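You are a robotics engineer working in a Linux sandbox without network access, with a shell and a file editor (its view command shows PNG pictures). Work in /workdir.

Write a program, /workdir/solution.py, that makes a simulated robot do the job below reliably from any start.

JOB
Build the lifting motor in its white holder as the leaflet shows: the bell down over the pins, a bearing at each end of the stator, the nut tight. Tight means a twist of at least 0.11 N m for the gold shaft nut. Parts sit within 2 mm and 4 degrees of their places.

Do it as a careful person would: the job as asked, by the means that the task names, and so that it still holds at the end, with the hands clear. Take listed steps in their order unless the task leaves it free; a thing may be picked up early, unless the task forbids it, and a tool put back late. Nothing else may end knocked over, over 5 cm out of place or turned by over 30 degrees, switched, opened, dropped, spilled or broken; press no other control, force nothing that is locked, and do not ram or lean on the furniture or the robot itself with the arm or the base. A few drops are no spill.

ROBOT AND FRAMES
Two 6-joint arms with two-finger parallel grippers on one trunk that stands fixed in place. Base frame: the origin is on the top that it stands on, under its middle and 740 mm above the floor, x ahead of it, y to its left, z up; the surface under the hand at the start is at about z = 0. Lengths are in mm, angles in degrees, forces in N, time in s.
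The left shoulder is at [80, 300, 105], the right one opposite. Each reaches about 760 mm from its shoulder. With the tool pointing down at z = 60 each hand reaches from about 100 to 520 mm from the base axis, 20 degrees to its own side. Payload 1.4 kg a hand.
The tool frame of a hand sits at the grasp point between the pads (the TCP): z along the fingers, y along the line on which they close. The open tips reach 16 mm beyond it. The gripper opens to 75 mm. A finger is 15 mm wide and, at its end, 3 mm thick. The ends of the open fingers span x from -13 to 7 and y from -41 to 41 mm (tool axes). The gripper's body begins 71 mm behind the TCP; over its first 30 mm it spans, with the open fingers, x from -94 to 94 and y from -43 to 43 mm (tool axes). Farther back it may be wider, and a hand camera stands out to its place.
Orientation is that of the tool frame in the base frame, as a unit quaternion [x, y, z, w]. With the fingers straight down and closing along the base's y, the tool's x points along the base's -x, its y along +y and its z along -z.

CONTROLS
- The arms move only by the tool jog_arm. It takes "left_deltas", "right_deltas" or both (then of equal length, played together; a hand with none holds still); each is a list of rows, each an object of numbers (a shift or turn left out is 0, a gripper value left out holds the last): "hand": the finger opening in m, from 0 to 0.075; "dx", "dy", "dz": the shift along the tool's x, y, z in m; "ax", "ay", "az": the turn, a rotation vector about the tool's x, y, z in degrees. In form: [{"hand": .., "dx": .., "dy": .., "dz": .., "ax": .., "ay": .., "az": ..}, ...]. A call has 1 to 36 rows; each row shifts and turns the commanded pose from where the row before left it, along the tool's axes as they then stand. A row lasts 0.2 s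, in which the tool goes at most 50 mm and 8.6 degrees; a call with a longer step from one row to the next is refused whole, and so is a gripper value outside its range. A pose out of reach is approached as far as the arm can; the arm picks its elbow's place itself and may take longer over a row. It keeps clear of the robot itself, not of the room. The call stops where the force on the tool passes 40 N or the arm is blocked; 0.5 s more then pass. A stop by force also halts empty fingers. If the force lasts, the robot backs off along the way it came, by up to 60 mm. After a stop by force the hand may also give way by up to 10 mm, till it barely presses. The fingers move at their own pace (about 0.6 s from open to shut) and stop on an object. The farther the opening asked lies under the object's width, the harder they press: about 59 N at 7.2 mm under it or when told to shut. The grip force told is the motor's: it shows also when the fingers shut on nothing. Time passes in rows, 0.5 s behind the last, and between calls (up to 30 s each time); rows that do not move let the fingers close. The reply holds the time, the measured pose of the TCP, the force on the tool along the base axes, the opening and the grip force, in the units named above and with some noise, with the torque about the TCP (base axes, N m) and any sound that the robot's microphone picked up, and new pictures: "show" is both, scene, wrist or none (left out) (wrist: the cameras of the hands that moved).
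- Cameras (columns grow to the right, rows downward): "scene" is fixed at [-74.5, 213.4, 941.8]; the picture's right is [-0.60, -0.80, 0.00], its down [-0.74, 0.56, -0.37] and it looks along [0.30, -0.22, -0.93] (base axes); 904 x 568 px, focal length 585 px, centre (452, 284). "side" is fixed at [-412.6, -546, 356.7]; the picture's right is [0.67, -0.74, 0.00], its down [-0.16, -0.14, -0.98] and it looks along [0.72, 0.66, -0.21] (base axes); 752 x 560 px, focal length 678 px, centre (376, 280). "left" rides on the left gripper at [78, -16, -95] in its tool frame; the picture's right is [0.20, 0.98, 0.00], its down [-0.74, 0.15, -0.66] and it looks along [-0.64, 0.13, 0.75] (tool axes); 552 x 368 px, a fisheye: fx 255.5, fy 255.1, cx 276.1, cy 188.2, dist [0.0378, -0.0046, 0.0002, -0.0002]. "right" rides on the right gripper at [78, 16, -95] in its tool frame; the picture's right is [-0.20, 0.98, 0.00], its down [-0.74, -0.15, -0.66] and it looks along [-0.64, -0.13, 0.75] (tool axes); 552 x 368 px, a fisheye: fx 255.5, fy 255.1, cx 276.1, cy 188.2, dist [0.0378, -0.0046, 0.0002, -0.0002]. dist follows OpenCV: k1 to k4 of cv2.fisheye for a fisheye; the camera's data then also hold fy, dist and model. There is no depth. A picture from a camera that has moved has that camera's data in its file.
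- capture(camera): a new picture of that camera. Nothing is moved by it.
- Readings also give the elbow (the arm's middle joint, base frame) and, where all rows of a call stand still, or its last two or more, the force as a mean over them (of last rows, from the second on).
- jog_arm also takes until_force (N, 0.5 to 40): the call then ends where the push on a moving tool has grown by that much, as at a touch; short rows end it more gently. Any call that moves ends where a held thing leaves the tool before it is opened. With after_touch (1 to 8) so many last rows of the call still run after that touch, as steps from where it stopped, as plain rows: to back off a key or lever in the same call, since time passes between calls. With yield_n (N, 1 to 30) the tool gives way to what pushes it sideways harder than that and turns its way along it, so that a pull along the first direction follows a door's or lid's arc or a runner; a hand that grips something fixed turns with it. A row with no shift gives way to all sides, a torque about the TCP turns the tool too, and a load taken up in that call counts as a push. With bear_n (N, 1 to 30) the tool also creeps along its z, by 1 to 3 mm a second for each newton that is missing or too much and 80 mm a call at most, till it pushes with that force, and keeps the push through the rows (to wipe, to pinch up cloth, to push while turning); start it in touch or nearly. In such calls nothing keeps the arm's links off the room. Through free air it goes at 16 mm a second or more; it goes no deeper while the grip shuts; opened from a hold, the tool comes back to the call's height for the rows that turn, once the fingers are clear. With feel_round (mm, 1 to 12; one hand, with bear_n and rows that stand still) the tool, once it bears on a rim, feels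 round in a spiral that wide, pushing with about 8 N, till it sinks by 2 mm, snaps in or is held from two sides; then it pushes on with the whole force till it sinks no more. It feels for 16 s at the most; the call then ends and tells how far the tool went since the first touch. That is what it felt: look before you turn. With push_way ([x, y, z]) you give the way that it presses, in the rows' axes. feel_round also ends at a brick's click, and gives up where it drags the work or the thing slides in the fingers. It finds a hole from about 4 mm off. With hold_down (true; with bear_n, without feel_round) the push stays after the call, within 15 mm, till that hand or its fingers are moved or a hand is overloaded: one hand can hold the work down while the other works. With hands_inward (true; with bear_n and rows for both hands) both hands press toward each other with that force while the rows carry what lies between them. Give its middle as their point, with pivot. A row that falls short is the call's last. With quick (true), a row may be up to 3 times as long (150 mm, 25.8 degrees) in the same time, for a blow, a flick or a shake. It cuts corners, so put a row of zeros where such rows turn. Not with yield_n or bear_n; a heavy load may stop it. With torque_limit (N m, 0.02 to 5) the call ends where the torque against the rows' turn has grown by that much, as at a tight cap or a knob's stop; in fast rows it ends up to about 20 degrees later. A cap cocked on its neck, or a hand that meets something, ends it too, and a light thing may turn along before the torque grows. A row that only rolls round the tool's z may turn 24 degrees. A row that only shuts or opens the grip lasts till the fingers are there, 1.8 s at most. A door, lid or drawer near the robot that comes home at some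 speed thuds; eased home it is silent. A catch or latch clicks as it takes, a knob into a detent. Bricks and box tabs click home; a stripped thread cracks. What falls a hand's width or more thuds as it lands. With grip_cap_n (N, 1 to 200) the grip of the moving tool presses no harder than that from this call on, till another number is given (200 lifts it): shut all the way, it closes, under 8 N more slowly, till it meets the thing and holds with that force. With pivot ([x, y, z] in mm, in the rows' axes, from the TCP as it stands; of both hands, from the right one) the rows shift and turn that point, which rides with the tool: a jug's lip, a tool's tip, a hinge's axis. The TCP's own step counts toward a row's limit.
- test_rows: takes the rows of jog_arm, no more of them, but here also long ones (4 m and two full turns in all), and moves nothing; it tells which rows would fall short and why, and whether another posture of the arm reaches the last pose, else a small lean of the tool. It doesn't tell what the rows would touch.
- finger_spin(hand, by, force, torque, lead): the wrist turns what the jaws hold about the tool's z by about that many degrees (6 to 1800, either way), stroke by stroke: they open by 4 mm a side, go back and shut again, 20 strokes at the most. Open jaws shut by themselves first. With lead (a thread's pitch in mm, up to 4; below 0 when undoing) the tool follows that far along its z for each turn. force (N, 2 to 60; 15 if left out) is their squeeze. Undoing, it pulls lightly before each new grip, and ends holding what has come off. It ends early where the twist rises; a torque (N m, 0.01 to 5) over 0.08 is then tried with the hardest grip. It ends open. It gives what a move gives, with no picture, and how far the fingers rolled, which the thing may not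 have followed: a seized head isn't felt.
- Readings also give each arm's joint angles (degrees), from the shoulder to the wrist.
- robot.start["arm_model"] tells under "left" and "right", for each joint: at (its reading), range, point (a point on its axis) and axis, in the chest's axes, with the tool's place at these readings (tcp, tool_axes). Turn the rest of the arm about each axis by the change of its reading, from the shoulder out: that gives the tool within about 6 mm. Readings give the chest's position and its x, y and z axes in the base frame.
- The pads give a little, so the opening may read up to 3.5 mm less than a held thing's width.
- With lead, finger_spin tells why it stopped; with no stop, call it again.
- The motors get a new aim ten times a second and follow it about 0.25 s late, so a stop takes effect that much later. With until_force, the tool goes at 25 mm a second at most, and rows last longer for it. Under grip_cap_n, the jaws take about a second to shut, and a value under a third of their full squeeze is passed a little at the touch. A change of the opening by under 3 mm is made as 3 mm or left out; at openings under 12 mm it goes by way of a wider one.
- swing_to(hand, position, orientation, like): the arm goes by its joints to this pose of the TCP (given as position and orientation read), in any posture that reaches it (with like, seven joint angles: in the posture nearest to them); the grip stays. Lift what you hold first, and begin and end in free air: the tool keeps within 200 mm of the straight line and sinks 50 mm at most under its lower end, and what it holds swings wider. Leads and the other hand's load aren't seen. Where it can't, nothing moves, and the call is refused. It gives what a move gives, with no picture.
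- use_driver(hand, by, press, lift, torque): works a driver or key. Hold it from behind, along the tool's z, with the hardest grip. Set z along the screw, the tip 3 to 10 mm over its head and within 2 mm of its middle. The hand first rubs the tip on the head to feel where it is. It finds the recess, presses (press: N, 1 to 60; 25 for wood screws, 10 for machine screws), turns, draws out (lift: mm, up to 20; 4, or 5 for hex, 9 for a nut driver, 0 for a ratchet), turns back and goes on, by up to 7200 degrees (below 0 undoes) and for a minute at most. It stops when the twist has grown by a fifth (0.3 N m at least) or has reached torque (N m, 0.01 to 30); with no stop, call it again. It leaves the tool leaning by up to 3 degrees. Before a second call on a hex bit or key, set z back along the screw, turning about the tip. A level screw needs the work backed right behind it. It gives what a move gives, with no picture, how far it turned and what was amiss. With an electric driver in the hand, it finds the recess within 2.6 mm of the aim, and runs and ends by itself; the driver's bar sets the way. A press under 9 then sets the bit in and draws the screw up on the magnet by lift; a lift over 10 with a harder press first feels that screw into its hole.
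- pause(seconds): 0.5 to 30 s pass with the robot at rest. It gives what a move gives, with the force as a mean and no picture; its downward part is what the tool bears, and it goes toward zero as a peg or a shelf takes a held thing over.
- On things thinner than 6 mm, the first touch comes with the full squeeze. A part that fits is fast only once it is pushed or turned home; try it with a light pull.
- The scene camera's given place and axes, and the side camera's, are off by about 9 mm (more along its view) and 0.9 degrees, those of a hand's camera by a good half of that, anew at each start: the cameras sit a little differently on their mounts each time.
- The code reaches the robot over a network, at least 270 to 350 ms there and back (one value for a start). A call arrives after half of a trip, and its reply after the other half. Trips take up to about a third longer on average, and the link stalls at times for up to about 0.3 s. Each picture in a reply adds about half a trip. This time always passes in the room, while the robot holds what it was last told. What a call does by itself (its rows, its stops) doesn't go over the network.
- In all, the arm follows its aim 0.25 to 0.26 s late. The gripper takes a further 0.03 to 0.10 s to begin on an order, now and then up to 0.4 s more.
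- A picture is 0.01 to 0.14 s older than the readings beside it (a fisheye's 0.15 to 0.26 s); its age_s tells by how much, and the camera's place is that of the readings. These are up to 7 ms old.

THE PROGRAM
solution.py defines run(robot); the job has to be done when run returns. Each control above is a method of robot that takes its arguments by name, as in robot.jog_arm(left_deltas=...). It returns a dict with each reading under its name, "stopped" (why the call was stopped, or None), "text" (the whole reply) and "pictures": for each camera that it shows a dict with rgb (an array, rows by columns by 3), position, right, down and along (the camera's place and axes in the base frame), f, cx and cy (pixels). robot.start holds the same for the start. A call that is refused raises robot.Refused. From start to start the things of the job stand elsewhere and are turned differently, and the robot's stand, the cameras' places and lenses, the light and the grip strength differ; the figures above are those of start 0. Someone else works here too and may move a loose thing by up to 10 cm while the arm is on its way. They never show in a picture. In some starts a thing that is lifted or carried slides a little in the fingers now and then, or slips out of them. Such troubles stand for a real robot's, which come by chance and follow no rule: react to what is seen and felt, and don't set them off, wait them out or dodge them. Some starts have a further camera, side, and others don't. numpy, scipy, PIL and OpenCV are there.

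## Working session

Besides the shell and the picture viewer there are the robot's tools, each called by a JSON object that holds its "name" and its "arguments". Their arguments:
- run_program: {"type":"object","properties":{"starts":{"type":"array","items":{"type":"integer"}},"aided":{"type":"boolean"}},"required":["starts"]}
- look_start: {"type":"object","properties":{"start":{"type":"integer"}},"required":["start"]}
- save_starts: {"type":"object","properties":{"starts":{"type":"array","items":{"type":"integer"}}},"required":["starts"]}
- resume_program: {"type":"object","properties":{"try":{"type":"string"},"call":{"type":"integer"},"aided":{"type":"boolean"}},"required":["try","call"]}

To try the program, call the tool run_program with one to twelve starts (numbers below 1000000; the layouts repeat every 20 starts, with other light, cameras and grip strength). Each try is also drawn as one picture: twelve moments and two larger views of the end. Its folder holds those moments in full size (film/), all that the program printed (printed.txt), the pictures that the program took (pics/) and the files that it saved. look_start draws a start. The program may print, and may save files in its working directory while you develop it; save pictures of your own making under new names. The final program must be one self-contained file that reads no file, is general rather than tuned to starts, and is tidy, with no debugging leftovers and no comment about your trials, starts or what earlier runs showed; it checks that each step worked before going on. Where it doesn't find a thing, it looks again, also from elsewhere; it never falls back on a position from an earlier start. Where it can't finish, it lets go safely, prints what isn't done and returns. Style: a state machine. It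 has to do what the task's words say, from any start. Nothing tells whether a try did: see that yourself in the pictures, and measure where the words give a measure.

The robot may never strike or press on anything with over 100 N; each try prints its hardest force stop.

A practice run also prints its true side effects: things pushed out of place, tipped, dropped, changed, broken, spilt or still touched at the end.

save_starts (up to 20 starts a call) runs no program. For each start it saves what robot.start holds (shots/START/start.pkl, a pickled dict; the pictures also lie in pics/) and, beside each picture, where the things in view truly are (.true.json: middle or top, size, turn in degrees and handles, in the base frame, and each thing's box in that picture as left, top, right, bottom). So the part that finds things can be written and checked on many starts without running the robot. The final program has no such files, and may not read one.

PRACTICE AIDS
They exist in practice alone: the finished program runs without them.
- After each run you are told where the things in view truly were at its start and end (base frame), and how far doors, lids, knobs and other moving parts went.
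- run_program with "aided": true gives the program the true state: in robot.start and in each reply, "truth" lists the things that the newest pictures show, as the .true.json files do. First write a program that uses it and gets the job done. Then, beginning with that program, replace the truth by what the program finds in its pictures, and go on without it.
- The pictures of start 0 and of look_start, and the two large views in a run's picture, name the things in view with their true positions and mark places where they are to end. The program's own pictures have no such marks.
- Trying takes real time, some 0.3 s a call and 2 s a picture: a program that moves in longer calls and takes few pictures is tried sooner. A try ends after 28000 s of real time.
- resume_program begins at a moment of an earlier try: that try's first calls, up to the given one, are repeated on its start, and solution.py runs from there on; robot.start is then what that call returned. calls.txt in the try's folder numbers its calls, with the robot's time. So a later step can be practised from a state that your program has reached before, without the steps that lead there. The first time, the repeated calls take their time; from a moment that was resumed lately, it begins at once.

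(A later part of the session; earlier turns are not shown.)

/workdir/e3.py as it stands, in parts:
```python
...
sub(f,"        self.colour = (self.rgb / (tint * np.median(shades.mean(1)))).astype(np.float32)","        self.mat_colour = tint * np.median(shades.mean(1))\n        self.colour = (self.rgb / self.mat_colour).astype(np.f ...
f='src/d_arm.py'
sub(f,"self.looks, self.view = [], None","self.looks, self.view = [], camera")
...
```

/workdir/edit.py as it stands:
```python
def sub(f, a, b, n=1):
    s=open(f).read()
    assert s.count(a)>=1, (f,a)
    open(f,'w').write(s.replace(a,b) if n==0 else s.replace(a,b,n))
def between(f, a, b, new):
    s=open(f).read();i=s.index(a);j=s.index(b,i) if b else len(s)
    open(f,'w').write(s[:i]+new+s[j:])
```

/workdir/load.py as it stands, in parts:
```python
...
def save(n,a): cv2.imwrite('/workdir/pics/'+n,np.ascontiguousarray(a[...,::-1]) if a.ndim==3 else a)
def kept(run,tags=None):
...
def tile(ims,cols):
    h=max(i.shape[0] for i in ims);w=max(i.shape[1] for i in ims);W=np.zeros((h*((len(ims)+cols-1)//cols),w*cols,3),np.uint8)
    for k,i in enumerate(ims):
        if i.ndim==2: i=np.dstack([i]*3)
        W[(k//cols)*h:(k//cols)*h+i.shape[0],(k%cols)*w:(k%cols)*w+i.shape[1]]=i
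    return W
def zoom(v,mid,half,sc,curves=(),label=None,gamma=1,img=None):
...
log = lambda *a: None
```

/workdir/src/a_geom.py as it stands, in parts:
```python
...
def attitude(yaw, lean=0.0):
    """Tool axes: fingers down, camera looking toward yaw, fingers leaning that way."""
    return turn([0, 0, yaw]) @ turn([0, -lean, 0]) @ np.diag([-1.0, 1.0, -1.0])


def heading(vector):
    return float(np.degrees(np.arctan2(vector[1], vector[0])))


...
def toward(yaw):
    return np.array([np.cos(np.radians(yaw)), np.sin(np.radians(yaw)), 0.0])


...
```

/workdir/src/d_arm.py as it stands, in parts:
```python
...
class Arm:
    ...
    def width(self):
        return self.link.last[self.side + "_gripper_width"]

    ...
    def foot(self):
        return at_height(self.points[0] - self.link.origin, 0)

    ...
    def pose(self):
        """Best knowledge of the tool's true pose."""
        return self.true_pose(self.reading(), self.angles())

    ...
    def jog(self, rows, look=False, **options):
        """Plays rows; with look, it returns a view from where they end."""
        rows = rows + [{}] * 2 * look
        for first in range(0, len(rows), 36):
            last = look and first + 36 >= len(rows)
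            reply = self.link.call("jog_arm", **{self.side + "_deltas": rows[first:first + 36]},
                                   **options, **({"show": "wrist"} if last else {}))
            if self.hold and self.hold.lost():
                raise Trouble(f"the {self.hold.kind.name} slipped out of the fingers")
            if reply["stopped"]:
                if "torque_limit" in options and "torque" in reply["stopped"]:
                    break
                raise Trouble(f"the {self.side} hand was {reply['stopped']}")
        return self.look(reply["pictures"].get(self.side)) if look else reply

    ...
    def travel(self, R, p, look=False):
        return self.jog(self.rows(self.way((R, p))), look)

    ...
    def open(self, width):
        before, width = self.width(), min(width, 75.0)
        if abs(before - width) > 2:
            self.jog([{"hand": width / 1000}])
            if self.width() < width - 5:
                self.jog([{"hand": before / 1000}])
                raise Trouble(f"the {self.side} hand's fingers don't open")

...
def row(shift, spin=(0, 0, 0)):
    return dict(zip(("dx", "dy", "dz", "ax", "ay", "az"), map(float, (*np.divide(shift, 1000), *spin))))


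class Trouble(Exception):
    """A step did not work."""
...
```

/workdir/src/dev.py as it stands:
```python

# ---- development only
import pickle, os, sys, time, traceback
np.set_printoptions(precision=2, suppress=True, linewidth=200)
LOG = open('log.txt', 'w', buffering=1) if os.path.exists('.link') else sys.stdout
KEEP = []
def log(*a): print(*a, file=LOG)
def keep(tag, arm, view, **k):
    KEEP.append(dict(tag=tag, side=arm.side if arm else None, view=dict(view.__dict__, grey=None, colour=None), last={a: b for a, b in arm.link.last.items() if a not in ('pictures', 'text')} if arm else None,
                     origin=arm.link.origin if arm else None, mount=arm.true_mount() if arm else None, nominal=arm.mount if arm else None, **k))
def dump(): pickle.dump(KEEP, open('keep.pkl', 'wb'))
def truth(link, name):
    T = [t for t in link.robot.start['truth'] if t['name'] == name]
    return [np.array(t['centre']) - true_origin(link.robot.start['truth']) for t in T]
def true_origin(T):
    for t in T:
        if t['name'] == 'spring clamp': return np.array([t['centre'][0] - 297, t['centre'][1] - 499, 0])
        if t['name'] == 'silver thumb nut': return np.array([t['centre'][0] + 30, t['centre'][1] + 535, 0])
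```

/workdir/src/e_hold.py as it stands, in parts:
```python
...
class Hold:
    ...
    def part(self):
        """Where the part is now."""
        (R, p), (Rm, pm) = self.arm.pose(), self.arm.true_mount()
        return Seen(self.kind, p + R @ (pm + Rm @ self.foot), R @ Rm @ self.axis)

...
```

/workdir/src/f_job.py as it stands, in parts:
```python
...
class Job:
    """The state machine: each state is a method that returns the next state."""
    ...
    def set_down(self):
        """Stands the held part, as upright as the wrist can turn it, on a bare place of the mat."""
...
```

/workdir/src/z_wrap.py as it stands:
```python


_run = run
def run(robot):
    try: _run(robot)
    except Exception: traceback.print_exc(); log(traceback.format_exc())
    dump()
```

```bash
cd /workdir; for d in runs/034_*/; do echo $d; grep -B4 -A1 "   put_down " $d/log.txt | grep -v lock | cut -c1-130; done | head -150
```

```text
runs/034_start104/
        sink 2.4 sunk 2.5 push -0.1 [ 0.66 -0.18 10.85] [-0.6 -1.   0.5]
        sink 2.4 sunk 1.6 push 0.8 [0.36 0.05 9.24] [-0.5 -1.4  1.5]
        sink 2.4 sunk 0.1 push 3.1 [0.46 0.03 9.16] [ 1.1 -2.   3.8]
        sink 2.4 sunk 0.1 push 5.4 [ 0.36 -0.07  9.07] [-0.2 -0.8  5.4]
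   put_down -0.6326460100291248 [ 2.9 -0.8  0.8]
 401.1 find 242
runs/034_start106/
        sink 3.8 sunk 0.1 push -2.7 [ 0.1  -0.01 32.33] [ 0.8 -4.   2.9]
        sink 3.8 sunk 0.8 push 0.3 [ 0.31 -0.92 31.49] [-0.7 -1.6  2.7]
        sink 3.8 sunk 0.3 push 3.9 [ 0.52 -0.73 31.21] [-0.2 -3.   5.9]
        sink 3.8 sunk 0.4 push 7.3 [ 0.86 -1.35 30.79] [-0.7 -0.7  5.8]
   put_down 20.982354208620016 [-1.9  3.2  1.4]
 434.3 find 246
--
        sink 3.0 sunk 3.1 push -0.1 [ 0.06  0.78 10.74] [ 0.6  0.1 -1.3]
        sink 3.0 sunk 2.1 push 0.9 [-0.22  0.64  8.63] [0.3 0.3 1.1]
        sink 3.0 sunk 0.2 push 3.7 [-0.52  1.05  8.41] [-0.9 -3.6  2.1]
        sink 3.0 sunk 0.2 push 6.5 [-0.12  0.86  8.18] [ 0.3 -0.5  5. ]
   put_down -1.5854888051447986 [ 1.1 -0.4  0.3]
 533.8 find 300
--
        sink 3.9 sunk 3.2 push 0.7 [ 0.28 -0.08 12.61] [-0.3 -0.4 -0.3]
        sink 3.9 sunk 3.4 push 0.5 [0.17 0.49 9.22] [ 0.2 -1.3  0.3]
        sink 3.9 sunk 0.2 push 4.2 [0.78 0.54 8.98] [ 0.3 -3.2  1.9]
        sink 3.9 sunk 0.5 push 7.7 [1.6  0.96 8.52] [-1.9  2.3  1.6]
   put_down -0.8161491332551911 [-0.5  1.8 -0.1]
 645.8 find 362
--
        sink 3.1 sunk 3.5 push -0.4 [ 0.02  0.11 12.51] [ 0. -1.  0.]
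        sink 3.1 sunk 2.1 push 1.0 [ 0.25 -0.77 10.41] [ 0.  -1.1  0.3]
        sink 3.1 sunk 0.7 push 3.3 [ 1.02 -0.28  9.7 ] [ 3.2 -6.8  3.5]
        sink 3.1 sunk 0.4 push 6.0 [ 0.51 -0.56  9.3 ] [ 1.6 -2.8  5.2]
   put_down -0.3999562900128575 [ 1.  -1.8  2.4]
 875.9 find 516
runs/034_start107/
        sink 3.2 sunk 3.0 push 0.2 [-0.44 -0.77 10.62] [ 1.4 -0.3  1.1]
        sink 3.2 sunk 1.1 push 2.1 [-0.95 -0.98  9.53] [ 1.9 -2.5  2.6]
        sink 3.2 sunk 0.1 push 5.2 [-0.44 -0.58  9.43] [ 1.4 -2.6  5.4]
        sink 3.2 sunk 0.1 push 8.3 [-0.04 -0.47  9.36] [ 2.4 -2.2  6.8]
   put_down -0.3652687848052854 [-0.7 -0.8  2.2]
 402.2 find 238
runs/034_start108/
        sink 2.7 sunk 3.5 push -0.8 [-0.32  0.68 10.78] [ 0.6 -1.9  1.3]
        sink 2.7 sunk 1.3 push 1.4 [-0.39 -0.11  9.47] [-0.3  0.1  2.1]
        sink 2.7 sunk 0.1 push 4.1 [-0.38 -0.11  9.37] [-1.  -1.   3.7]
        sink 2.7 sunk 0.2 push 6.7 [-0.29 -0.01  9.19] [ 0.1 -0.1  4.8]
   put_down -0.4119330936953788 [-1.5  1.4  0.9]
 376.1 find 241
runs/034_start109/
        sink 3.9 sunk 4.0 push -0.1 [ 0.13 -0.73 12.47] [-0.9 -0.6 -0.5]
        sink 3.9 sunk 3.0 push 0.9 [0.01 0.57 9.47] [ 1.2 -2.7  2.4]
        sink 3.9 sunk 0.1 push 4.6 [-0.5   0.28  9.37] [ 2.4 -2.8  4.6]
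        sink 3.9 sunk 0.2 push 8.3 [-0.37 -0.03  9.17] [ 1.8 -1.9  6.5]
   put_down -0.33560562859241444 [ 1.2 -1.4  2. ]
 429.0 find 260
runs/034_start111/
        sink 3.2 sunk 3.1 push 0.1 [-0.47 -0.12 14.62] [0.3 0.4 0.4]
        sink 3.2 sunk 2.5 push 0.7 [-0.05 -0.   12.12] [0.7 0.2 3. ]
        sink 3.2 sunk 0.1 push 3.7 [-0.47 -0.31 12.02] [ 1.6 -3.   3.5]
        sink 3.2 sunk 0.1 push 6.8 [-0.08 -0.1  11.93] [ 2.  -2.7  4.8]
   put_down 2.1237170229664124 [ 0.9 -0.4  2.4]
 390.3 find 244
runs/034_start113/
        sink 2.5 sunk 3.3 push -0.8 [-1.62  0.1  19.68] [-3.5 -2.6 -0.6]
        sink 2.5 sunk 0.7 push 1.1 [-0.31  0.41 18.98] [-0.8 -1.   0.9]
        sink 2.5 sunk 0.1 push 3.5 [-0.3   0.71 18.87] [-0.1 -0.5  1.5]
        sink 2.5 sunk 0.5 push 5.5 [-0.94  1.63 18.36] [ 1.5 -0.3  2.1]
   put_down 8.78597698141322 [-0.5 -0.7 -1.5]
 317.4 find 198
--
        sink 3.1 sunk 3.5 push -0.4 [-0.45 -0.05 12.17] [-0.2  0.2  0.1]
        sink 3.2 sunk 3.0 push 0.1 [-0.75  1.08  9.13] [-1.3  3.   0.1]
        sink 3.1 sunk -0.0 push 3.3 [-0.87  0.87  9.15] [0.3 0.  2.9]
        sink 3.1 sunk 0.3 push 6.1 [-0.54  0.98  8.84] [0.6 0.  5.2]
   put_down -0.866295794892762 [-0.8  1.8  1.6]
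 595.6 find 376
runs/034_start131/
        sink 3.2 sunk 2.7 push 0.5 [ 0.02  0.76 10.61] [-0.4 -0.6  0.4]
        sink 3.2 sunk 1.2 push 2.0 [-0.2  -0.24  9.4 ] [ 0.7 -0.6  2. ]
        sink 3.2 sunk 0.1 push 5.1 [ 0.2  -0.04  9.31] [ 0.4 -2.1  3.5]
        sink 3.2 sunk 0.1 push 8.2 [-0.1  -0.24  9.2 ] [ 1.9 -2.2  6.3]
   put_down -0.3950724257958549 [ 0.  -1.5  2.6]
 453.7 find 294
```

```bash
cd /workdir; for s in 106 113; do echo == $s; grep -v "lock \|settle\|   sink" runs/034_start$s/log.txt | grep -B8 -A45 -m1 TROUBLE | cut -c1-190; done
```

```text
== 106
   pre [ 107.77 -144.18    0.04] 0.8666666666666667 [ 1.49 -0.03  0.12] True
   pre [ 107.88 -144.17    0.04] 0.8666666666666667 [-1.27  0.17 -1.6 ] True
   gripped [ 107.79 -144.1     0.02] 0.8727272727272727 44.4 [ 108.2  -143.31   35.85]
     watch [ 107.79 -144.1     0.02] [ 0.07 -0.02] still 0.00 0.87 slid [-0.08 -0.01  0.1 ] 0.0 0.87 [-0.87  0.05 -0.3 ] 44.4
 203.3 lift 122
     watch [ 107.31 -144.76    9.52] [0.47 0.07] still 0.02 0.83 slid [-0.04 -0.02 -0.02] 0.2 0.83 [-0.18  0.27 -3.15] 44.4
     watch [ 104.04 -145.57   63.27] [0.4  0.04] still 0.02 0.82 slid [-0.08 -0.02  0.05] 0.1 0.82 [-1.79 -0.14 -3.54] 44.4
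 209.3 carry 124
TROUBLE the stator slipped out of the fingers
 212.6 recover 126
 215.0 review 128
   under [-1.01  0.05  7.99] 0.725
   review [-4.79 -2.01 14.11] 0.38181818181818183
 218.3 find 131
   found [(array([128. , -74.1,  -0. ]), 0.65)]
 223.2 plan 133
   plan right lean 0 yaw 100.0 [-0.81 -0.23 15.  ]
 223.2 approach 135
   found []
 233.6 find 137
   found []
   found []
 240.9 hunt 140
   newcomers [[-226.  -348.    11.2]
 [ 128.   -74.    11.2]] [0.3  0.69]
   stray [128. -74.   0.] [124.54 -72.68  29.4 ] 179.4529299541638 -5.821606335015862 0.6102003223578172
 261.7 pick_up 151
   pick_up right True 64.0 32.0 0
   take [-0.92 -0.1  -1.19] [-0.4   0.13  0.51]
 299.8 set_down 177
   set_down [  0. 102.   0.] -32.0 -147.88517550132798
TROUBLE the stator slipped out of the fingers
 315.8 recover 182
 319.8 find 184
   found [(array([-19.1, 126.2,   0. ]), 0.59)]
 325.1 plan 186
   plan right lean 0 yaw 0.0 [-0.81 -0.23 15.  ]
 325.1 approach 188
   found []
 334.7 find 190
   found []
   found []
 341.1 hunt 193
   newcomers [[-20.  126.   11.2]] [0.63]
   stray [-20. 126.   0.] [-21.35 124.43  29.65] 178.70907216662843 40.70338642739454 0.5292509191176471
 364.5 pick_up 204
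   pick_up left True 0.0 32.0 0
   take [-0.03  0.16  0.11] [-0.03  0.01  0.7 ]
 407.1 set_down 232
   set_down [ 62. 102.   0.] -32.0 -147.48623226633867
   put_down 20.982354208620016 [-1.9  3.2  1.4]
 434.3 find 246
   found [(array([63.4, 83.5,  0. ]), 0.48)]
 439.9 plan 248
== 113
   pre [  61.34 -116.87   -0.06] 0.9090909090909091 [1.94 0.23 1.  ] True
   pre [  61.33 -116.86   -0.09] 0.8787878787878788 [-0.02 -0.34 -0.75] True
   gripped [  60.99 -117.3    -0.14] 0.7212121212121212 43.3 [  61.01 -117.11   33.9 ]
     watch [  60.99 -117.3    -0.14] [ 0.29 -0.19] still 0.01 0.72 slid [-0.32 -0.04  0.5 ] -0.4 0.72 [-0.07 -0.13  0.82] 43.3
 193.8 lift 123
     watch [  61.79 -117.14    7.82] [ 0.66 -0.14] still 0.02 0.73 slid [-0.31 -0.04  0.39] -0.1 0.74 [-0.61 -0.46 -2.82] 43.3
     watch [  63.22 -117.19   59.  ] [ 0.82 -0.13] still 0.04 0.73 slid [-0.38  0.01  0.48] -0.1 0.75 [ 0.41  0.52 -2.47] 43.3
 199.8 carry 125
TROUBLE the stator slipped out of the fingers
 203.0 recover 127
 205.5 review 129
   under [-0.46 -0.03  7.99] 0.83125
   review [-2.24 -1.74 15.51] 0.2
 209.4 find 132
   found [(array([  55.4, -112. ,    0. ]), 0.5)]
 213.9 plan 134
   plan right lean 0 yaw -20.0 [-0.32 -0.   15.  ]
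 213.9 approach 136
   found []
 220.4 find 138
   found []
   found []
 223.9 hunt 141
   newcomers [[-148.  -294.    11.2]
 [ -34.  -294.    11.2]
 [  56.  -116.    11.2]] [0.2  0.19 0.37]
   stray [  56. -116.    0.] [  60.01 -113.27   29.46] 178.9525928159922 49.816943661240366 0.6590125756870051
 243.7 pick_up 152
   pick_up right True -56.0 32.0 0
   take [ 0.03 -0.39 -0.18] [0.16 0.38 0.99]
 292.1 set_down 184
   set_down [-14. 102.   0.] -32.0 -147.68752052703186
   put_down 8.78597698141322 [-0.5 -0.7 -1.5]
 317.4 find 198
   found []
   found []
 322.2 hunt 201
   newcomers [[-146.  -290.    11.2]
 [  -8.   118.    11.2]
 [  -6.  -322.    11.2]
 [ 180.   554.    11.2]] [0.21 0.57 0.19 0.16]
   stray [ -8. 118.   0.] [-3.42 97.39 25.77] 96.40045975689512 123.33919540269551 0.506760225911347
 343.1 pick_up 210
   pick_up right True -96.0 15.0 0
   take [-0.22  0.28  0.18] [-0.15 -0.16  0.71]
 386.0 set_down 240
TROUBLE the stator slipped out of the fingers
 390.1 recover 241
 392.8 find 243
   found [(array([-8. , 73.8,  0. ]), 0.98)]
 397.8 plan 245
   plan right lean 0 yaw 0.0 [-0.32 -0.   15.  ]
 397.8 approach 247
   found [(array([-7.9, 73.8,  0. ]), 0.96)]
```

```bash
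cd /workdir; grep -n "^BELL\|^STATOR\|^NUT\|^BEARING\|^RING" -A4 src/c_parts.py | head -50; grep -n "class Kind" -A22 src/c_parts.py; cat > t_take.py <<'E'
from load import *
import re
ims=[]
for run in ['030_start48','033_start111','034_start106','034_start113']:
    L=open(f'runs/{run}/log.txt').read().split('\n')
    outs=[]
    for i,l in enumerate(L):
        if l.startswith('   take '):
            nxt=[m for m in L[i:] if m.startswith('TROUBLE') or '   put_down' in m][0]
            pu=[m for m in L[:i] if m.startswith('   pick_up')][-1]; st=[m for m in L[:i] if m.startswith('   stray')][-1]
            outs.append((nxt.startswith('TROUBLE'),pu,st))
    K=kept(run,['take'])
    for k,o in zip(K,outs):
        v=k['view'];w=k['last'][k['side']+'_gripper_width']
        print(run,o[0],w,o[1],o[2][:110],v.tool[1].round(1))
        ims.append(zoom(v,(280,200),110,1.45,label=f"{run[4:]} {'SLIP' if o[0] else 'ok'} {w}",gamma=.7))
save('m.png',tile(ims,4))
E
OMP_NUM_THREADS=1 python3 t_take.py
```

```text
23:BELL = Kind("bell", radius=29.0, opening=70.0, coloured=4.0, top=24.0, tips=11.0, circles=[
24-    (29.15, 24.55, -RED, FAR), (28.65, 0.85, -RED, NEAR),
25-    (26.95, 23.4, RED, ROUND), (25.15, 22.85, PALE, ROUND)])
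26:BEARING = Kind("bearing", radius=11.0, opening=28.0, coloured=7.0, top=7.0, tips=1.5, sure=0.5, circles=[
27-    (9.5, 6.83, -BLUE, ROUND), (5.78, 6.83, BLUE, ROUND)])
28:STATOR = Kind("stator", radius=22.4, opening=58.0, coloured=17.0, top=31.0, tips=21.0, circles=[
29-    (22.4, 31.05, BRIGHT, FAR), (23.28, 14.85, -RED, NEAR), (11.1, 30.1, BRIGHT, ROUND)])
30:NUT = Kind("nut", radius=13.3, opening=37.0, coloured=9.0, top=16.0, tips=6.0, sure=0.33, circles=[
31-    (13.1, 15.6, -GOLD, FAR), (4.1, 16.0, GOLD, ROUND),
32-    (13.28, 6.9, -GOLD, (35, 85)), (13.28, 6.9, -GOLD, (-85, -35))])
33:RING = Kind("holder", radius=36.0, opening=0.0, coloured=15.0, top=15.0, tips=0.0, circles=[
34-    (36.05, 15.03, -BRIGHT, ROUND), (29.2, 13.45, BRIGHT, ROUND)])
35-
36-
37-class Seen:
10:class Kind:
11-    """A round part: its size, how it is gripped and the circles that show on it.
12-
13-    A circle is (radius, height over the part's foot, the colour that grows outward across
14-    it, the arc that shows in degrees from the side that faces the camera). The part counts
15-    as seen in the motor where the share sure of its circles fits.
16-    """
17-
18-    def __init__(self, name, radius, opening, coloured, top, tips, circles, sure=0.42):
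19-        self.name, self.radius, self.opening, self.sure = name, radius, opening, sure
20-        self.coloured, self.top, self.tips, self.circles = coloured, top, tips, circles
21-
22-
23-BELL = Kind("bell", radius=29.0, opening=70.0, coloured=4.0, top=24.0, tips=11.0, circles=[
24-    (29.15, 24.55, -RED, FAR), (28.65, 0.85, -RED, NEAR),
25-    (26.95, 23.4, RED, ROUND), (25.15, 22.85, PALE, ROUND)])
26-BEARING = Kind("bearing", radius=11.0, opening=28.0, coloured=7.0, top=7.0, tips=1.5, sure=0.5, circles=[
27-    (9.5, 6.83, -BLUE, ROUND), (5.78, 6.83, BLUE, ROUND)])
28-STATOR = Kind("stator", radius=22.4, opening=58.0, coloured=17.0, top=31.0, tips=21.0, circles=[
29-    (22.4, 31.05, BRIGHT, FAR), (23.28, 14.85, -RED, NEAR), (11.1, 30.1, BRIGHT, ROUND)])
30-NUT = Kind("nut", radius=13.3, opening=37.0, coloured=9.0, top=16.0, tips=6.0, sure=0.33, circles=[
31-    (13.1, 15.6, -GOLD, FAR), (4.1, 16.0, GOLD, ROUND),
32-    (13.28, 6.9, -GOLD, (35, 85)), (13.28, 6.9, -GOLD, (-85, -35))])
030_start48 False 48.5    pick_up right True 80.0 32.0 0    stray [  -6. -112.    0.] [ -10.81 -109.39   29.58] 178.6143186226672 8.067800960418683 0.6304709773064204 [  -9.9 -115.9   18.4]
030_start48 False 45.1    pick_up right True 96.0 -32.0 0    stray [-8. 98.  0.] [ 2.84 81.33 26.07] 99.16926341980684 132.30577960357104 0.4781435823060189 [-18.3 104.3  28.3]
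033_start111 True 48.6    pick_up right True -40.0 32.0 0    stray [ -52. -116.    0.] [ -48.89 -113.23   29.73] 179.01451694626306 94.71998505452754 0.5399837038761495 [ -55.2 -111.8   18.2]
033_start111 True 48.9    pick_up right True -56.0 32.0 0    stray [ -66. -128.    0.] [ -63.18 -125.97   29.5 ] 179.57114378532853 62.798605376930325 0.528148404194031 [ -66.7 -123.2   17.8]
033_start111 False 48.3    pick_up right True 88.0 -32.0 0    stray [ -92. -146.    0.] [ -87.54 -143.56   29.71] 178.2499142121587 62.92302174967642 0.5461794983326084 [ -87.7 -138.3   18.2]
033_start111 True 47.8    pick_up right True 0.0 22.0 0    stray [ 28. 112.   0.] [ 9.18 92.61 24.81] 98.42161144680013 52.063361233214486 0.5764705882352941 [ 22.4 108.7  27.7]
033_start111 False 43.2    pick_up right True 0.0 22.0 0    stray [ 24. 104.   0.] [ 3.48 87.65 24.21] 97.04567820106095 48.665907163407816 0.5523965141612202 [ 19.2 104.4  27.8]
033_start111 False 45.1    pick_up left True 104.0 -32.0 0    stray [ 92. 166.   0.] [ 67.37 149.07  23.87] 94.79625694354928 49.39470884757282 0.5651673066374109 [ 88.3 173.5  27.4]
034_start106 True 48.3    pick_up right True 64.0 32.0 0    stray [128. -74.   0.] [124.54 -72.68  29.4 ] 179.4529299541638 -5.821606335015862 0.6102003223578172 [123.4 -79.3  16. ]
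034_start106 False 48.5    pick_up left True 0.0 32.0 0    stray [-20. 126.   0.] [-21.35 124.43  29.65] 178.70907216662843 40.70338642739454 0.5292509191176471 [-23.7 129.7  17.3]
034_start106 False 44.2    pick_up right True -8.0 22.0 0    stray [74. 92.  0.] [51.98 74.42 24.1 ] 96.17642353028685 35.602654055268445 0.5930684699915469 [70.3 86.9 28. ]
034_start106 False 44.6    pick_up left True -64.0 32.0 0    stray [ -4. 112.   0.] [-23.13  90.73  24.78] 97.11444565304888 53.57874121503109 0.5482864226338049 [ -4.  116.   27.7]
034_start113 False 48.6    pick_up right True -56.0 32.0 0    stray [  56. -116.    0.] [  60.01 -113.27   29.46] 178.9525928159922 49.816943661240366 0.6590125756870051 [  55.9 -109.6   16.9]
034_start113 True 43.3    pick_up right True -96.0 15.0 0    stray [ -8. 118.   0.] [-3.42 97.39 25.77] 96.40045975689512 123.33919540269551 0.506760225911347 [-18.7 121.1  29.7]
```

View /workdir/pics/m.png

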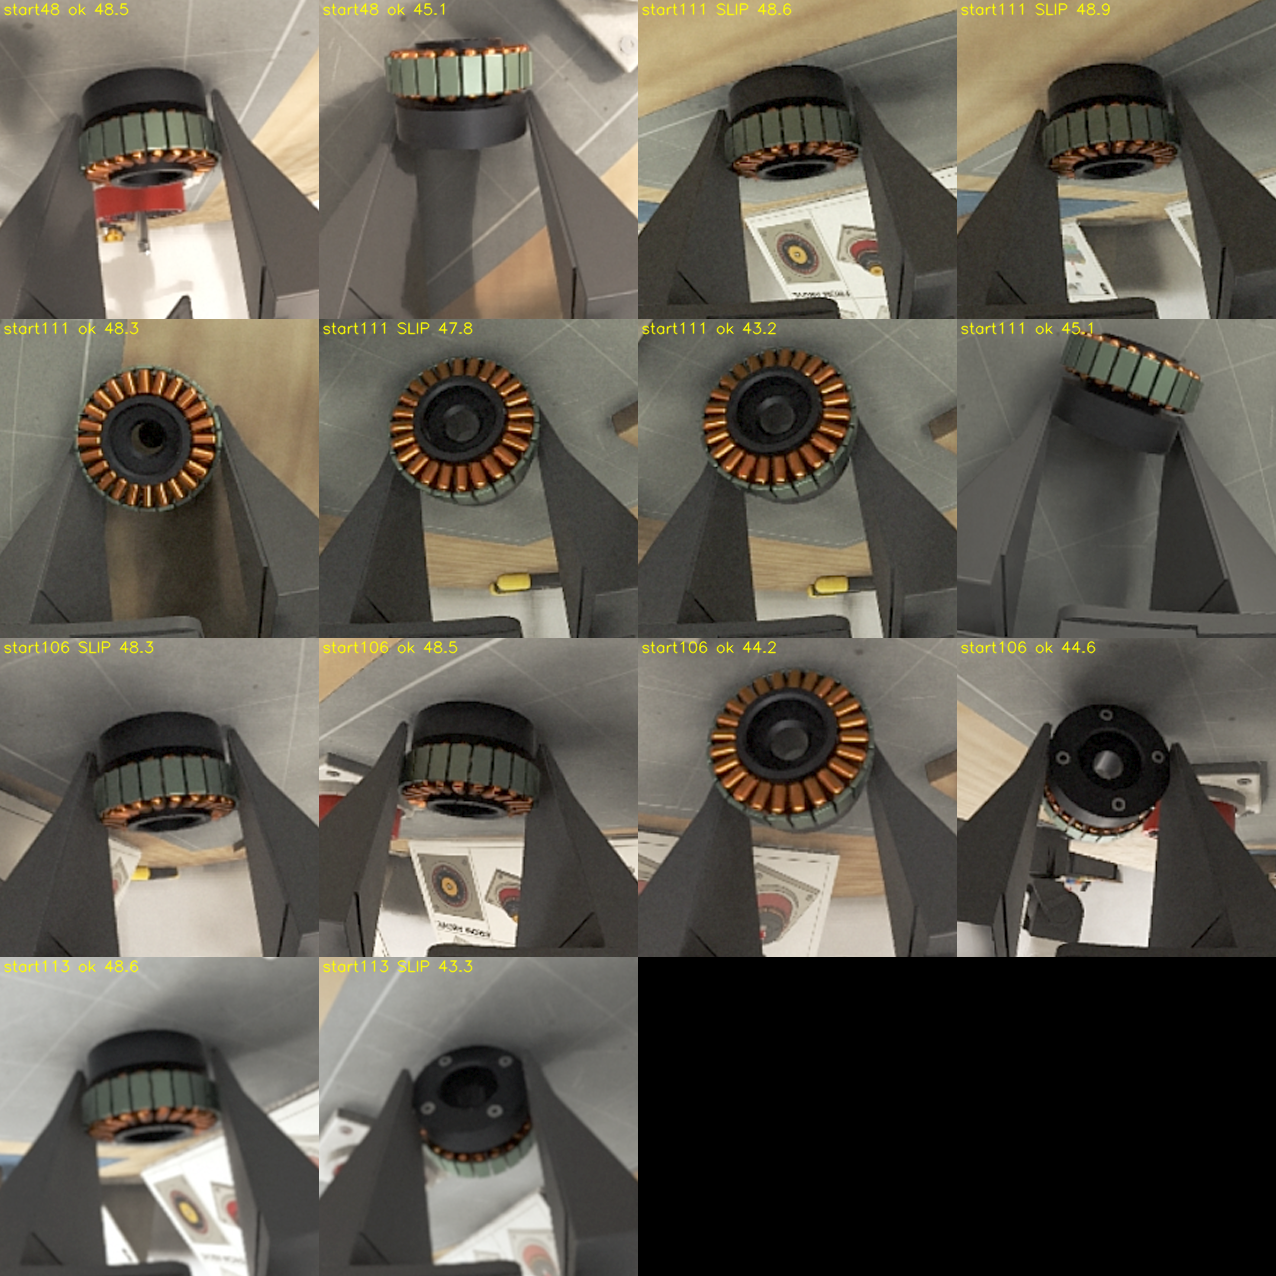

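```bash
cd /workdir; cat exp_drop.py; cat build.sh; cat src/dev.py | head -40; cat sm.sh
```

```text
# experiment: parts fall from the fingers near the holder
DROP_STEPS, LAST, OFFSETS = (0, 2), 3, [0, 6, 12, 16, 20, 25, 30, 40]
_carry = Job.carry
DROPPED = set()
def carry(self):
    if self.done not in DROP_STEPS or self.done in DROPPED: return _carry(self)
    DROPPED.add(self.done)
    rng = np.random.default_rng(int(self.link.robot.start['pictures']['scene']['rgb'].sum()) + self.done)
    off = rng.choice(OFFSETS) * toward(rng.uniform(0, 360))
    axis = self.axis; self.axis = axis + off
    try: _carry(self)
    finally: self.axis = axis
    arm = self.arm; log('INJECT', arm.hold.kind.name, off, arm.hold.part().foot)
    w = arm.width(); hold, arm.hold = arm.hold, None
    arm.jog([{"hand": (w + 9) / 1000}, {}, {}]); arm.hold = hold
    keep('drop', arm, arm.look())
    arm.jog([{"hand": (w - 12) / 1000}])
Job.carry = carry
_check = Job.check
def check(self):
    s = _check(self)
    return self.clear if self.done == LAST else s
Job.check = check
#!/bin/bash
# build.sh dev [extra] | final
cd /workdir
if [ "$1" = final ]; then cat src/[a-y]_*.py | grep -v '#D$' > solution.py; else cat src/[a-y]_*.py src/dev.py src/z_wrap.py $2 > solution.py; fi
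python3 -m py_compile solution.py

# ---- development only
import pickle, os, sys, time, traceback
np.set_printoptions(precision=2, suppress=True, linewidth=200)
LOG = open('log.txt', 'w', buffering=1) if os.path.exists('.link') else sys.stdout
KEEP = []
def log(*a): print(*a, file=LOG)
def keep(tag, arm, view, **k):
    KEEP.append(dict(tag=tag, side=arm.side if arm else None, view=dict(view.__dict__, grey=None, colour=None), last={a: b for a, b in arm.link.last.items() if a not in ('pictures', 'text')} if arm else None,
                     origin=arm.link.origin if arm else None, mount=arm.true_mount() if arm else None, nominal=arm.mount if arm else None, **k))
def dump(): pickle.dump(KEEP, open('keep.pkl', 'wb'))
def truth(link, name):
    T = [t for t in link.robot.start['truth'] if t['name'] == name]
    return [np.array(t['centre']) - true_origin(link.robot.start['truth']) for t in T]
def true_origin(T):
    for t in T:
        if t['name'] == 'spring clamp': return np.array([t['centre'][0] - 297, t['centre'][1] - 499, 0])
        if t['name'] == 'silver thumb nut': return np.array([t['centre'][0] + 30, t['centre'][1] + 535, 0])
#!/bin/bash
cd /workdir; python3 st.py "$1*" | cut -c1-130
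for d in runs/$1*; do echo -n "$(basename $d): "; grep -E "^ *[0-9.]+ [a-z_]+ [0-9]+$" $d/log.txt | awk '{print $2}' | grep -v -E "^(find|plan|approach|grip|lift|carry|align|lower|release|check|screw|regrip|survey|calibrate|clear|tighten)$" | tr '\n' ' '; grep CHECK $d/log.txt | awk '{printf "%.2f/%.1f ", $(NF-1), $NF}'; echo "searchlocks $(grep -c 'lock True' $d/log.txt)"; done
```

```bash
cd /workdir; cat > /tmp/e.py <<'E'
exec(open('/workdir/edit.py').read())
sub('src/d_arm.py', '''                raise Trouble(f"the {self.hold.kind.name} slipped out of the fingers")''', '''                log('   LOST', self.hold.width, self.width(), self.pose()[1], reply['text'][-200:].replace('\\n', ' '))  #D
                raise Trouble(f"the {self.hold.kind.name} slipped out of the fingers")''')
E
python3 /tmp/e.py
cat > exp_drop3.py <<'E'

# experiment: the stator alone, dropped several times while the hand moves
_find = Job.find
def find(self):
    if self.done == 0: self.done = 2
    return _find(self)
Job.find = find
N = [0]
def carry(self):
    arm = self.arm
    N[0] += 1
    if N[0] > 4:
        self.set_down(); return self.clear
    self.troubles = self.searches = 0; self.hunted = []; self.rejected = []
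    rng = np.random.default_rng(int(self.link.robot.start['pictures']['scene']['rgb'].sum()) + N[0])
    side = -1 if arm.side == 'right' else 1
    spot = np.array([rng.uniform(-20, 50), side * rng.uniform(100, 150), 100])
    b = heading(spot - arm.foot())
    arm.travel(attitude(b, rng.uniform(0, 15)), spot)
    w = arm.width(); hold, arm.hold = arm.hold, None
    log('INJECT', N[0], hold.part().foot)
    d = toward(rng.uniform(0, 360)) * rng.uniform(3, 12) @ arm.pose()[0]
    arm.jog([row(d, (0, 5, 0)), dict(row(d, (0, 5, 0)), hand=(w + 4) / 1000), row(d, (0, 5, 0)), row(d), {}, {}])
    arm.jog([{"hand": (w + 12) / 1000}]); arm.hold = hold
    arm.jog([{"hand": (w - 14) / 1000}])
Job.carry = carry
E
./build.sh dev exp_drop3.py
```

```text
(no output)
```

{"name": "run_program", "arguments": {"starts": [0,1,2,3,5,10]}}

```text
start 0: the program ran to its end; ended at 468 s after 280 calls; force stops 0; side effects: none; picture: runs/035_start0/film.png
truly, at the start (base frame, mm): red motor bell middle [126.0, 89.0, 24.0], turned 170.0 degrees; ball bearing middle [300.0, 207.0, 24.0], turned -81.0 degrees; wound stator middle [239.0, -194.0, 16.0], turned 83.0 degrees; ball bearing middle [317.0, 108.0, 24.0], turned -81.0 degrees; gold shaft nut middle [308.0, 158.0, 28.0], turned 99.0 degrees; leaflet middle [531.0, -169.0, 133.0], turned -105.0 degrees; bearing peg board middle [308.0, 158.0, 13.0], turned -81.0 degrees; spring clamp middle [531.0, 439.0, 13.0], turned 125.0 degrees; green cell middle [284.0, -461.0, 41.0], turned 90.0 degrees; green cell middle [284.0, -507.0, 41.0], turned 90.0 degrees; wooden cell rack middle [284.0, -530.0, 15.0], turned -90.0 degrees; green cell middle [284.0, -553.0, 41.0], turned 90.0 degrees; green cell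 middle [284.0, -599.0, 41.0], turned 90.0 degrees; silver thumb nut middle [204.0, -595.0, 8.0], turned 90.0 degrees
truly, at the end (base frame, mm): red motor bell middle [126.0, 89.0, 24.0], turned 170.0 degrees; ball bearing middle [300.0, 207.0, 24.0], turned -81.0 degrees; wound stator middle [325.0, 18.0, 16.0], turned 169.0 degrees; ball bearing middle [317.0, 108.0, 24.0], turned -81.0 degrees; gold shaft nut middle [308.0, 158.0, 28.0], turned 99.0 degrees; green cell middle [284.0, -461.0, 41.0], turned 90.0 degrees; green cell middle [284.0, -507.0, 41.0], turned 90.0 degrees; green cell middle [284.0, -553.0, 41.0], turned 90.0 degrees; wooden cell rack middle [284.0, -530.0, 15.0], turned -90.0 degrees; green cell middle [284.0, -599.0, 41.0], turned 90.0 degrees; bearing peg board middle [308.0, 158.0, 13.0], turned -81.0 degrees; white pack shell middle [249.0, -730.0, 49.0], turned -90.0 degrees; spring clamp middle [531.0, 439.0, 13.0], turned 125.0 degrees; leaflet middle [531.0, -169.0, 133.0], turned -105.0 degrees
carry: the stator slipped out of the fingers
carry: the stator slipped out of the fingers
carry: the stator slipped out of the fingers
carry: the stator slipped out of the fingers
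Not done: the stator; the upper bearing; the nut, tight

start 1: the program ran to its end; ended at 636 s after 350 calls; force stops 0; side effects: none; picture: runs/035_start1/film.png
truly, at the start (base frame, mm): red motor bell middle [93.0, 73.0, 24.0], turned -113.0 degrees; ball bearing middle [190.0, 231.0, 24.0], turned -98.0 degrees; wound stator middle [208.0, -164.0, 16.0], turned 92.0 degrees; ball bearing middle [177.0, 132.0, 24.0], turned -98.0 degrees; gold shaft nut middle [184.0, 182.0, 28.0], turned 82.0 degrees; green cell middle [234.0, -461.0, 41.0], turned 90.0 degrees; green cell middle [234.0, -507.0, 41.0], turned 90.0 degrees; green cell middle [234.0, -553.0, 41.0], turned 90.0 degrees; wooden cell rack middle [234.0, -530.0, 15.0], turned -90.0 degrees; green cell middle [234.0, -599.0, 41.0], turned 90.0 degrees; silver thumb nut middle [154.0, -595.0, 8.0], turned 90.0 degrees; spring clamp middle [481.0, 439.0, 13.0], turned 125.0 degrees; bearing peg board middle [184.0, 182.0, 13.0], turned -98.0 degrees; leaflet middle [354.0, -211.0, 133.0], turned -92.0 degrees; white pack shell middle [199.0, -730.0, 49.0], turned -90.0 degrees; leaflet middle [488.0, -730.0, 133.0], turned -90.0 degrees
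truly, at the end (base frame, mm): red motor bell middle [93.0, 73.0, 24.0], turned -113.0 degrees; ball bearing middle [190.0, 231.0, 24.0], turned -98.0 degrees; wound stator middle [186.0, 39.0, 16.0], turned 69.0 degrees; ball bearing middle [177.0, 132.0, 24.0], turned -98.0 degrees; gold shaft nut middle [184.0, 182.0, 28.0], turned 82.0 degrees; green cell middle [234.0, -461.0, 41.0], turned 90.0 degrees; green cell middle [234.0, -507.0, 41.0], turned 90.0 degrees; green cell middle [234.0, -553.0, 41.0], turned 90.0 degrees; wooden cell rack middle [234.0, -530.0, 15.0], turned -90.0 degrees; silver thumb nut middle [154.0, -595.0, 8.0], turned 90.0 degrees; bearing peg board middle [184.0, 182.0, 13.0], turned -98.0 degrees; leaflet middle [354.0, -211.0, 133.0], turned -92.0 degrees; spring clamp middle [481.0, 439.0, 13.0], turned 125.0 degrees; leaflet middle [488.0, -730.0, 133.0], turned -90.0 degrees
carry: the stator slipped out of the fingers
carry: the stator slipped out of the fingers
carry: the stator slipped out of the fingers
plan: the stator is out of reach
carry: the stator slipped out of the fingers
Not done: the stator; the upper bearing; the nut, tight

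start 2: the program ran to its end; ended at 726 s after 418 calls; force stops 0; side effects: none; picture: runs/035_start2/film.png
truly, at the start (base frame, mm): red motor bell middle [179.0, 102.0, 24.0], turned -45.0 degrees; ball bearing middle [373.0, 274.0, 24.0], turned -80.0 degrees; wound stator middle [344.0, -200.0, 16.0], turned 129.0 degrees; ball bearing middle [390.0, 175.0, 24.0], turned -80.0 degrees; gold shaft nut middle [382.0, 224.0, 28.0], turned 100.0 degrees; bearing peg board middle [382.0, 224.0, 13.0], turned -80.0 degrees; green cell middle [334.0, -411.0, 41.0], turned 90.0 degrees; green cell middle [334.0, -457.0, 41.0], turned 90.0 degrees; wooden cell rack middle [334.0, -480.0, 15.0], turned -90.0 degrees; green cell middle [334.0, -503.0, 41.0], turned 90.0 degrees; green cell middle [334.0, -549.0, 41.0], turned 90.0 degrees; spring clamp middle [581.0, 489.0, 13.0], turned 125.0 degrees; silver thumb nut middle [254.0, -545.0, 8.0], turned 90.0 degrees; leaflet middle [605.0, 62.0, 133.0], turned -84.0 degrees; white pack shell middle [299.0, -680.0, 49.0], turned -90.0 degrees; leaflet middle [588.0, -680.0, 133.0], turned -90.0 degrees
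truly, at the end (base frame, mm): red motor bell middle [179.0, 102.0, 24.0], turned -45.0 degrees; ball bearing middle [373.0, 274.0, 24.0], turned -80.0 degrees; wound stator middle [273.0, 93.0, 16.0], turned 151.0 degrees; ball bearing middle [390.0, 175.0, 24.0], turned -80.0 degrees; gold shaft nut middle [382.0, 224.0, 28.0], turned 100.0 degrees; green cell middle [334.0, -411.0, 41.0], turned 90.0 degrees; green cell middle [334.0, -457.0, 41.0], turned 90.0 degrees; green cell middle [334.0, -503.0, 41.0], turned 90.0 degrees; wooden cell rack middle [334.0, -480.0, 15.0], turned -90.0 degrees; silver thumb nut middle [254.0, -545.0, 8.0], turned 90.0 degrees; green cell middle [334.0, -549.0, 41.0], turned 90.0 degrees; bearing peg board middle [382.0, 224.0, 13.0], turned -80.0 degrees; white pack shell middle [299.0, -680.0, 49.0], turned -90.0 degrees; spring clamp middle [581.0, 489.0, 13.0], turned 125.0 degrees
carry: the stator slipped out of the fingers
carry: the stator slipped out of the fingers
carry: the stator slipped out of the fingers
carry: the stator slipped out of the fingers
Not done: the stator; the upper bearing; the nut, tight

start 3: the program ran to its end; ended at 817 s after 474 calls; force stops 0; side effects: none; picture: runs/035_start3/film.png
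truly, at the start (base frame, mm): red motor bell middle [118.0, -67.0, 24.0], turned 41.0 degrees; ball bearing middle [114.0, 119.0, 24.0], turned -57.0 degrees; wound stator middle [287.0, -134.0, 16.0], turned -45.0 degrees; ball bearing middle [169.0, 35.0, 24.0], turned -57.0 degrees; gold shaft nut middle [141.0, 77.0, 28.0], turned 123.0 degrees; leaflet middle [513.0, -238.0, 133.0], turned -95.0 degrees; spring clamp middle [481.0, 339.0, 13.0], turned 125.0 degrees; green cell middle [234.0, -561.0, 41.0], turned 90.0 degrees; bearing peg board middle [141.0, 77.0, 13.0], turned -57.0 degrees; green cell middle [234.0, -607.0, 41.0], turned 90.0 degrees; wooden cell rack middle [234.0, -630.0, 15.0], turned -90.0 degrees; green cell middle [234.0, -653.0, 41.0], turned 90.0 degrees; green cell middle [234.0, -699.0, 41.0], turned 90.0 degrees
truly, at the end (base frame, mm): red motor bell middle [118.0, -67.0, 24.0], turned 41.0 degrees; ball bearing middle [114.0, 119.0, 24.0], turned -57.0 degrees; wound stator middle [213.0, -55.0, 16.0], turned -69.0 degrees; ball bearing middle [169.0, 35.0, 24.0], turned -57.0 degrees; gold shaft nut middle [141.0, 77.0, 28.0], turned 123.0 degrees; green cell middle [234.0, -561.0, 41.0], turned 90.0 degrees; green cell middle [234.0, -607.0, 41.0], turned 90.0 degrees; wooden cell rack middle [234.0, -630.0, 15.0], turned -90.0 degrees; green cell middle [234.0, -653.0, 41.0], turned 90.0 degrees; spring clamp middle [481.0, 339.0, 13.0], turned 125.0 degrees; green cell middle [234.0, -699.0, 41.0], turned 90.0 degrees; bearing peg board middle [141.0, 77.0, 13.0], turned -57.0 degrees; silver thumb nut middle [154.0, -695.0, 8.0], turned 90.0 degrees; leaflet middle [513.0, -238.0, 133.0], turned -95.0 degrees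; white pack shell middle [199.0, -830.0, 49.0], turned -90.0 degrees
lift: the stator slipped out of the fingers
lift: the stator slipped out of the fingers
carry: the stator slipped out of the fingers
carry: the stator slipped out of the fingers
carry: the stator slipped out of the fingers
carry: the stator slipped out of the fingers
Not done: the stator; the upper bearing; the nut, tight

start 5: the program ran to its end; ended at 708 s after 438 calls; force stops 0; side effects: none; picture: runs/035_start5/film.png
truly, at the start (base frame, mm): red motor bell middle [230.0, 127.0, 24.0], turned 174.0 degrees; ball bearing middle [248.0, 305.0, 24.0], turned -62.0 degrees; wound stator middle [68.0, -86.0, 16.0], turned -150.0 degrees; ball bearing middle [295.0, 216.0, 24.0], turned -62.0 degrees; gold shaft nut middle [272.0, 261.0, 28.0], turned 118.0 degrees; green cell middle [234.0, -411.0, 41.0], turned 90.0 degrees; bearing peg board middle [272.0, 261.0, 13.0], turned -62.0 degrees; leaflet middle [414.0, -141.0, 133.0], turned -79.0 degrees; green cell middle [234.0, -457.0, 41.0], turned 90.0 degrees; wooden cell rack middle [234.0, -480.0, 15.0], turned -90.0 degrees; green cell middle [234.0, -503.0, 41.0], turned 90.0 degrees; spring clamp middle [481.0, 489.0, 13.0], turned 125.0 degrees; green cell middle [234.0, -549.0, 41.0], turned 90.0 degrees; silver thumb nut middle [154.0, -545.0, 8.0], turned 90.0 degrees; white pack shell middle [199.0, -680.0, 49.0], turned -90.0 degrees; leaflet middle [488.0, -680.0, 133.0], turned -90.0 degrees
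truly, at the end (base frame, mm): red motor bell middle [230.0, 127.0, 24.0], turned 174.0 degrees; ball bearing middle [248.0, 305.0, 24.0], turned -62.0 degrees; wound stator middle [164.0, 78.0, 16.0], turned 22.0 degrees; ball bearing middle [295.0, 216.0, 24.0], turned -62.0 degrees; gold shaft nut middle [272.0, 261.0, 28.0], turned 118.0 degrees; green cell middle [234.0, -411.0, 41.0], turned 90.0 degrees; green cell middle [234.0, -457.0, 41.0], turned 90.0 degrees; green cell middle [234.0, -503.0, 41.0], turned 90.0 degrees; wooden cell rack middle [234.0, -480.0, 15.0], turned -90.0 degrees; green cell middle [234.0, -549.0, 41.0], turned 90.0 degrees; silver thumb nut middle [154.0, -545.0, 8.0], turned 90.0 degrees; bearing peg board middle [272.0, 261.0, 13.0], turned -62.0 degrees; white pack shell middle [199.0, -680.0, 49.0], turned -90.0 degrees; spring clamp middle [481.0, 489.0, 13.0], turned 125.0 degrees; leaflet middle [414.0, -141.0, 133.0], turned -79.0 degrees; leaflet middle [488.0, -680.0, 133.0], turned -90.0 degrees
carry: the stator slipped out of the fingers
carry: the stator slipped out of the fingers
carry: the stator slipped out of the fingers
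carry: the stator slipped out of the fingers
Not done: the stator; the upper bearing; the nut, tight

start 10: the program ran to its end; ended at 501 s after 297 calls; force stops 0; side effects: none; picture: runs/035_start10/film.png
truly, at the start (base frame, mm): red motor bell middle [104.0, 30.0, 24.0], turned -113.0 degrees; ball bearing middle [391.0, 213.0, 24.0], turned -102.0 degrees; wound stator middle [379.0, -267.0, 16.0], turned 155.0 degrees; ball bearing middle [370.0, 115.0, 24.0], turned -102.0 degrees; gold shaft nut middle [381.0, 164.0, 28.0], turned 78.0 degrees; green cell middle [334.0, -411.0, 41.0], turned 90.0 degrees; bearing peg board middle [381.0, 164.0, 13.0], turned -102.0 degrees; green cell middle [334.0, -457.0, 41.0], turned 90.0 degrees; leaflet middle [555.0, -154.0, 133.0], turned -93.0 degrees; wooden cell rack middle [334.0, -480.0, 15.0], turned -90.0 degrees; green cell middle [334.0, -503.0, 41.0], turned 90.0 degrees; green cell middle [334.0, -549.0, 41.0], turned 90.0 degrees; spring clamp middle [581.0, 489.0, 13.0], turned 125.0 degrees; silver thumb nut middle [254.0, -545.0, 8.0], turned 90.0 degrees; white pack shell middle [299.0, -680.0, 49.0], turned -90.0 degrees; leaflet middle [588.0, -680.0, 133.0], turned -90.0 degrees
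truly, at the end (base frame, mm): red motor bell middle [104.0, 30.0, 24.0], turned -113.0 degrees; ball bearing middle [391.0, 213.0, 24.0], turned -102.0 degrees; wound stator middle [314.0, 97.0, 16.0], turned -90.0 degrees; ball bearing middle [370.0, 115.0, 24.0], turned -102.0 degrees; gold shaft nut middle [381.0, 164.0, 28.0], turned 78.0 degrees; green cell middle [334.0, -411.0, 41.0], turned 90.0 degrees; green cell middle [334.0, -457.0, 41.0], turned 90.0 degrees; green cell middle [334.0, -503.0, 41.0], turned 90.0 degrees; wooden cell rack middle [334.0, -480.0, 15.0], turned -90.0 degrees; silver thumb nut middle [254.0, -545.0, 8.0], turned 90.0 degrees; green cell middle [334.0, -549.0, 41.0], turned 90.0 degrees; white pack shell middle [299.0, -680.0, 49.0], turned -90.0 degrees; bearing peg board middle [381.0, 164.0, 13.0], turned -102.0 degrees; leaflet middle [555.0, -154.0, 133.0], turned -93.0 degrees; spring clamp middle [581.0, 489.0, 13.0], turned 125.0 degrees
carry: the stator slipped out of the fingers
carry: the stator slipped out of the fingers
carry: the stator slipped out of the fingers
carry: the stator slipped out of the fingers
carry: there is no bare place for the stator
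set_down: there is no bare place for the stator
set_down: there is no bare place for the stator
set_down: there is no bare place for the stator
set_down: there is no bare place for the stator
set_down: there is no bare place for the stator
set_down: there is no bare place for the stator
set_down: there is no bare place for the stator
give_up: there is no bare place for the stator
Not done: the stator; the upper bearing; the nut, tight
```

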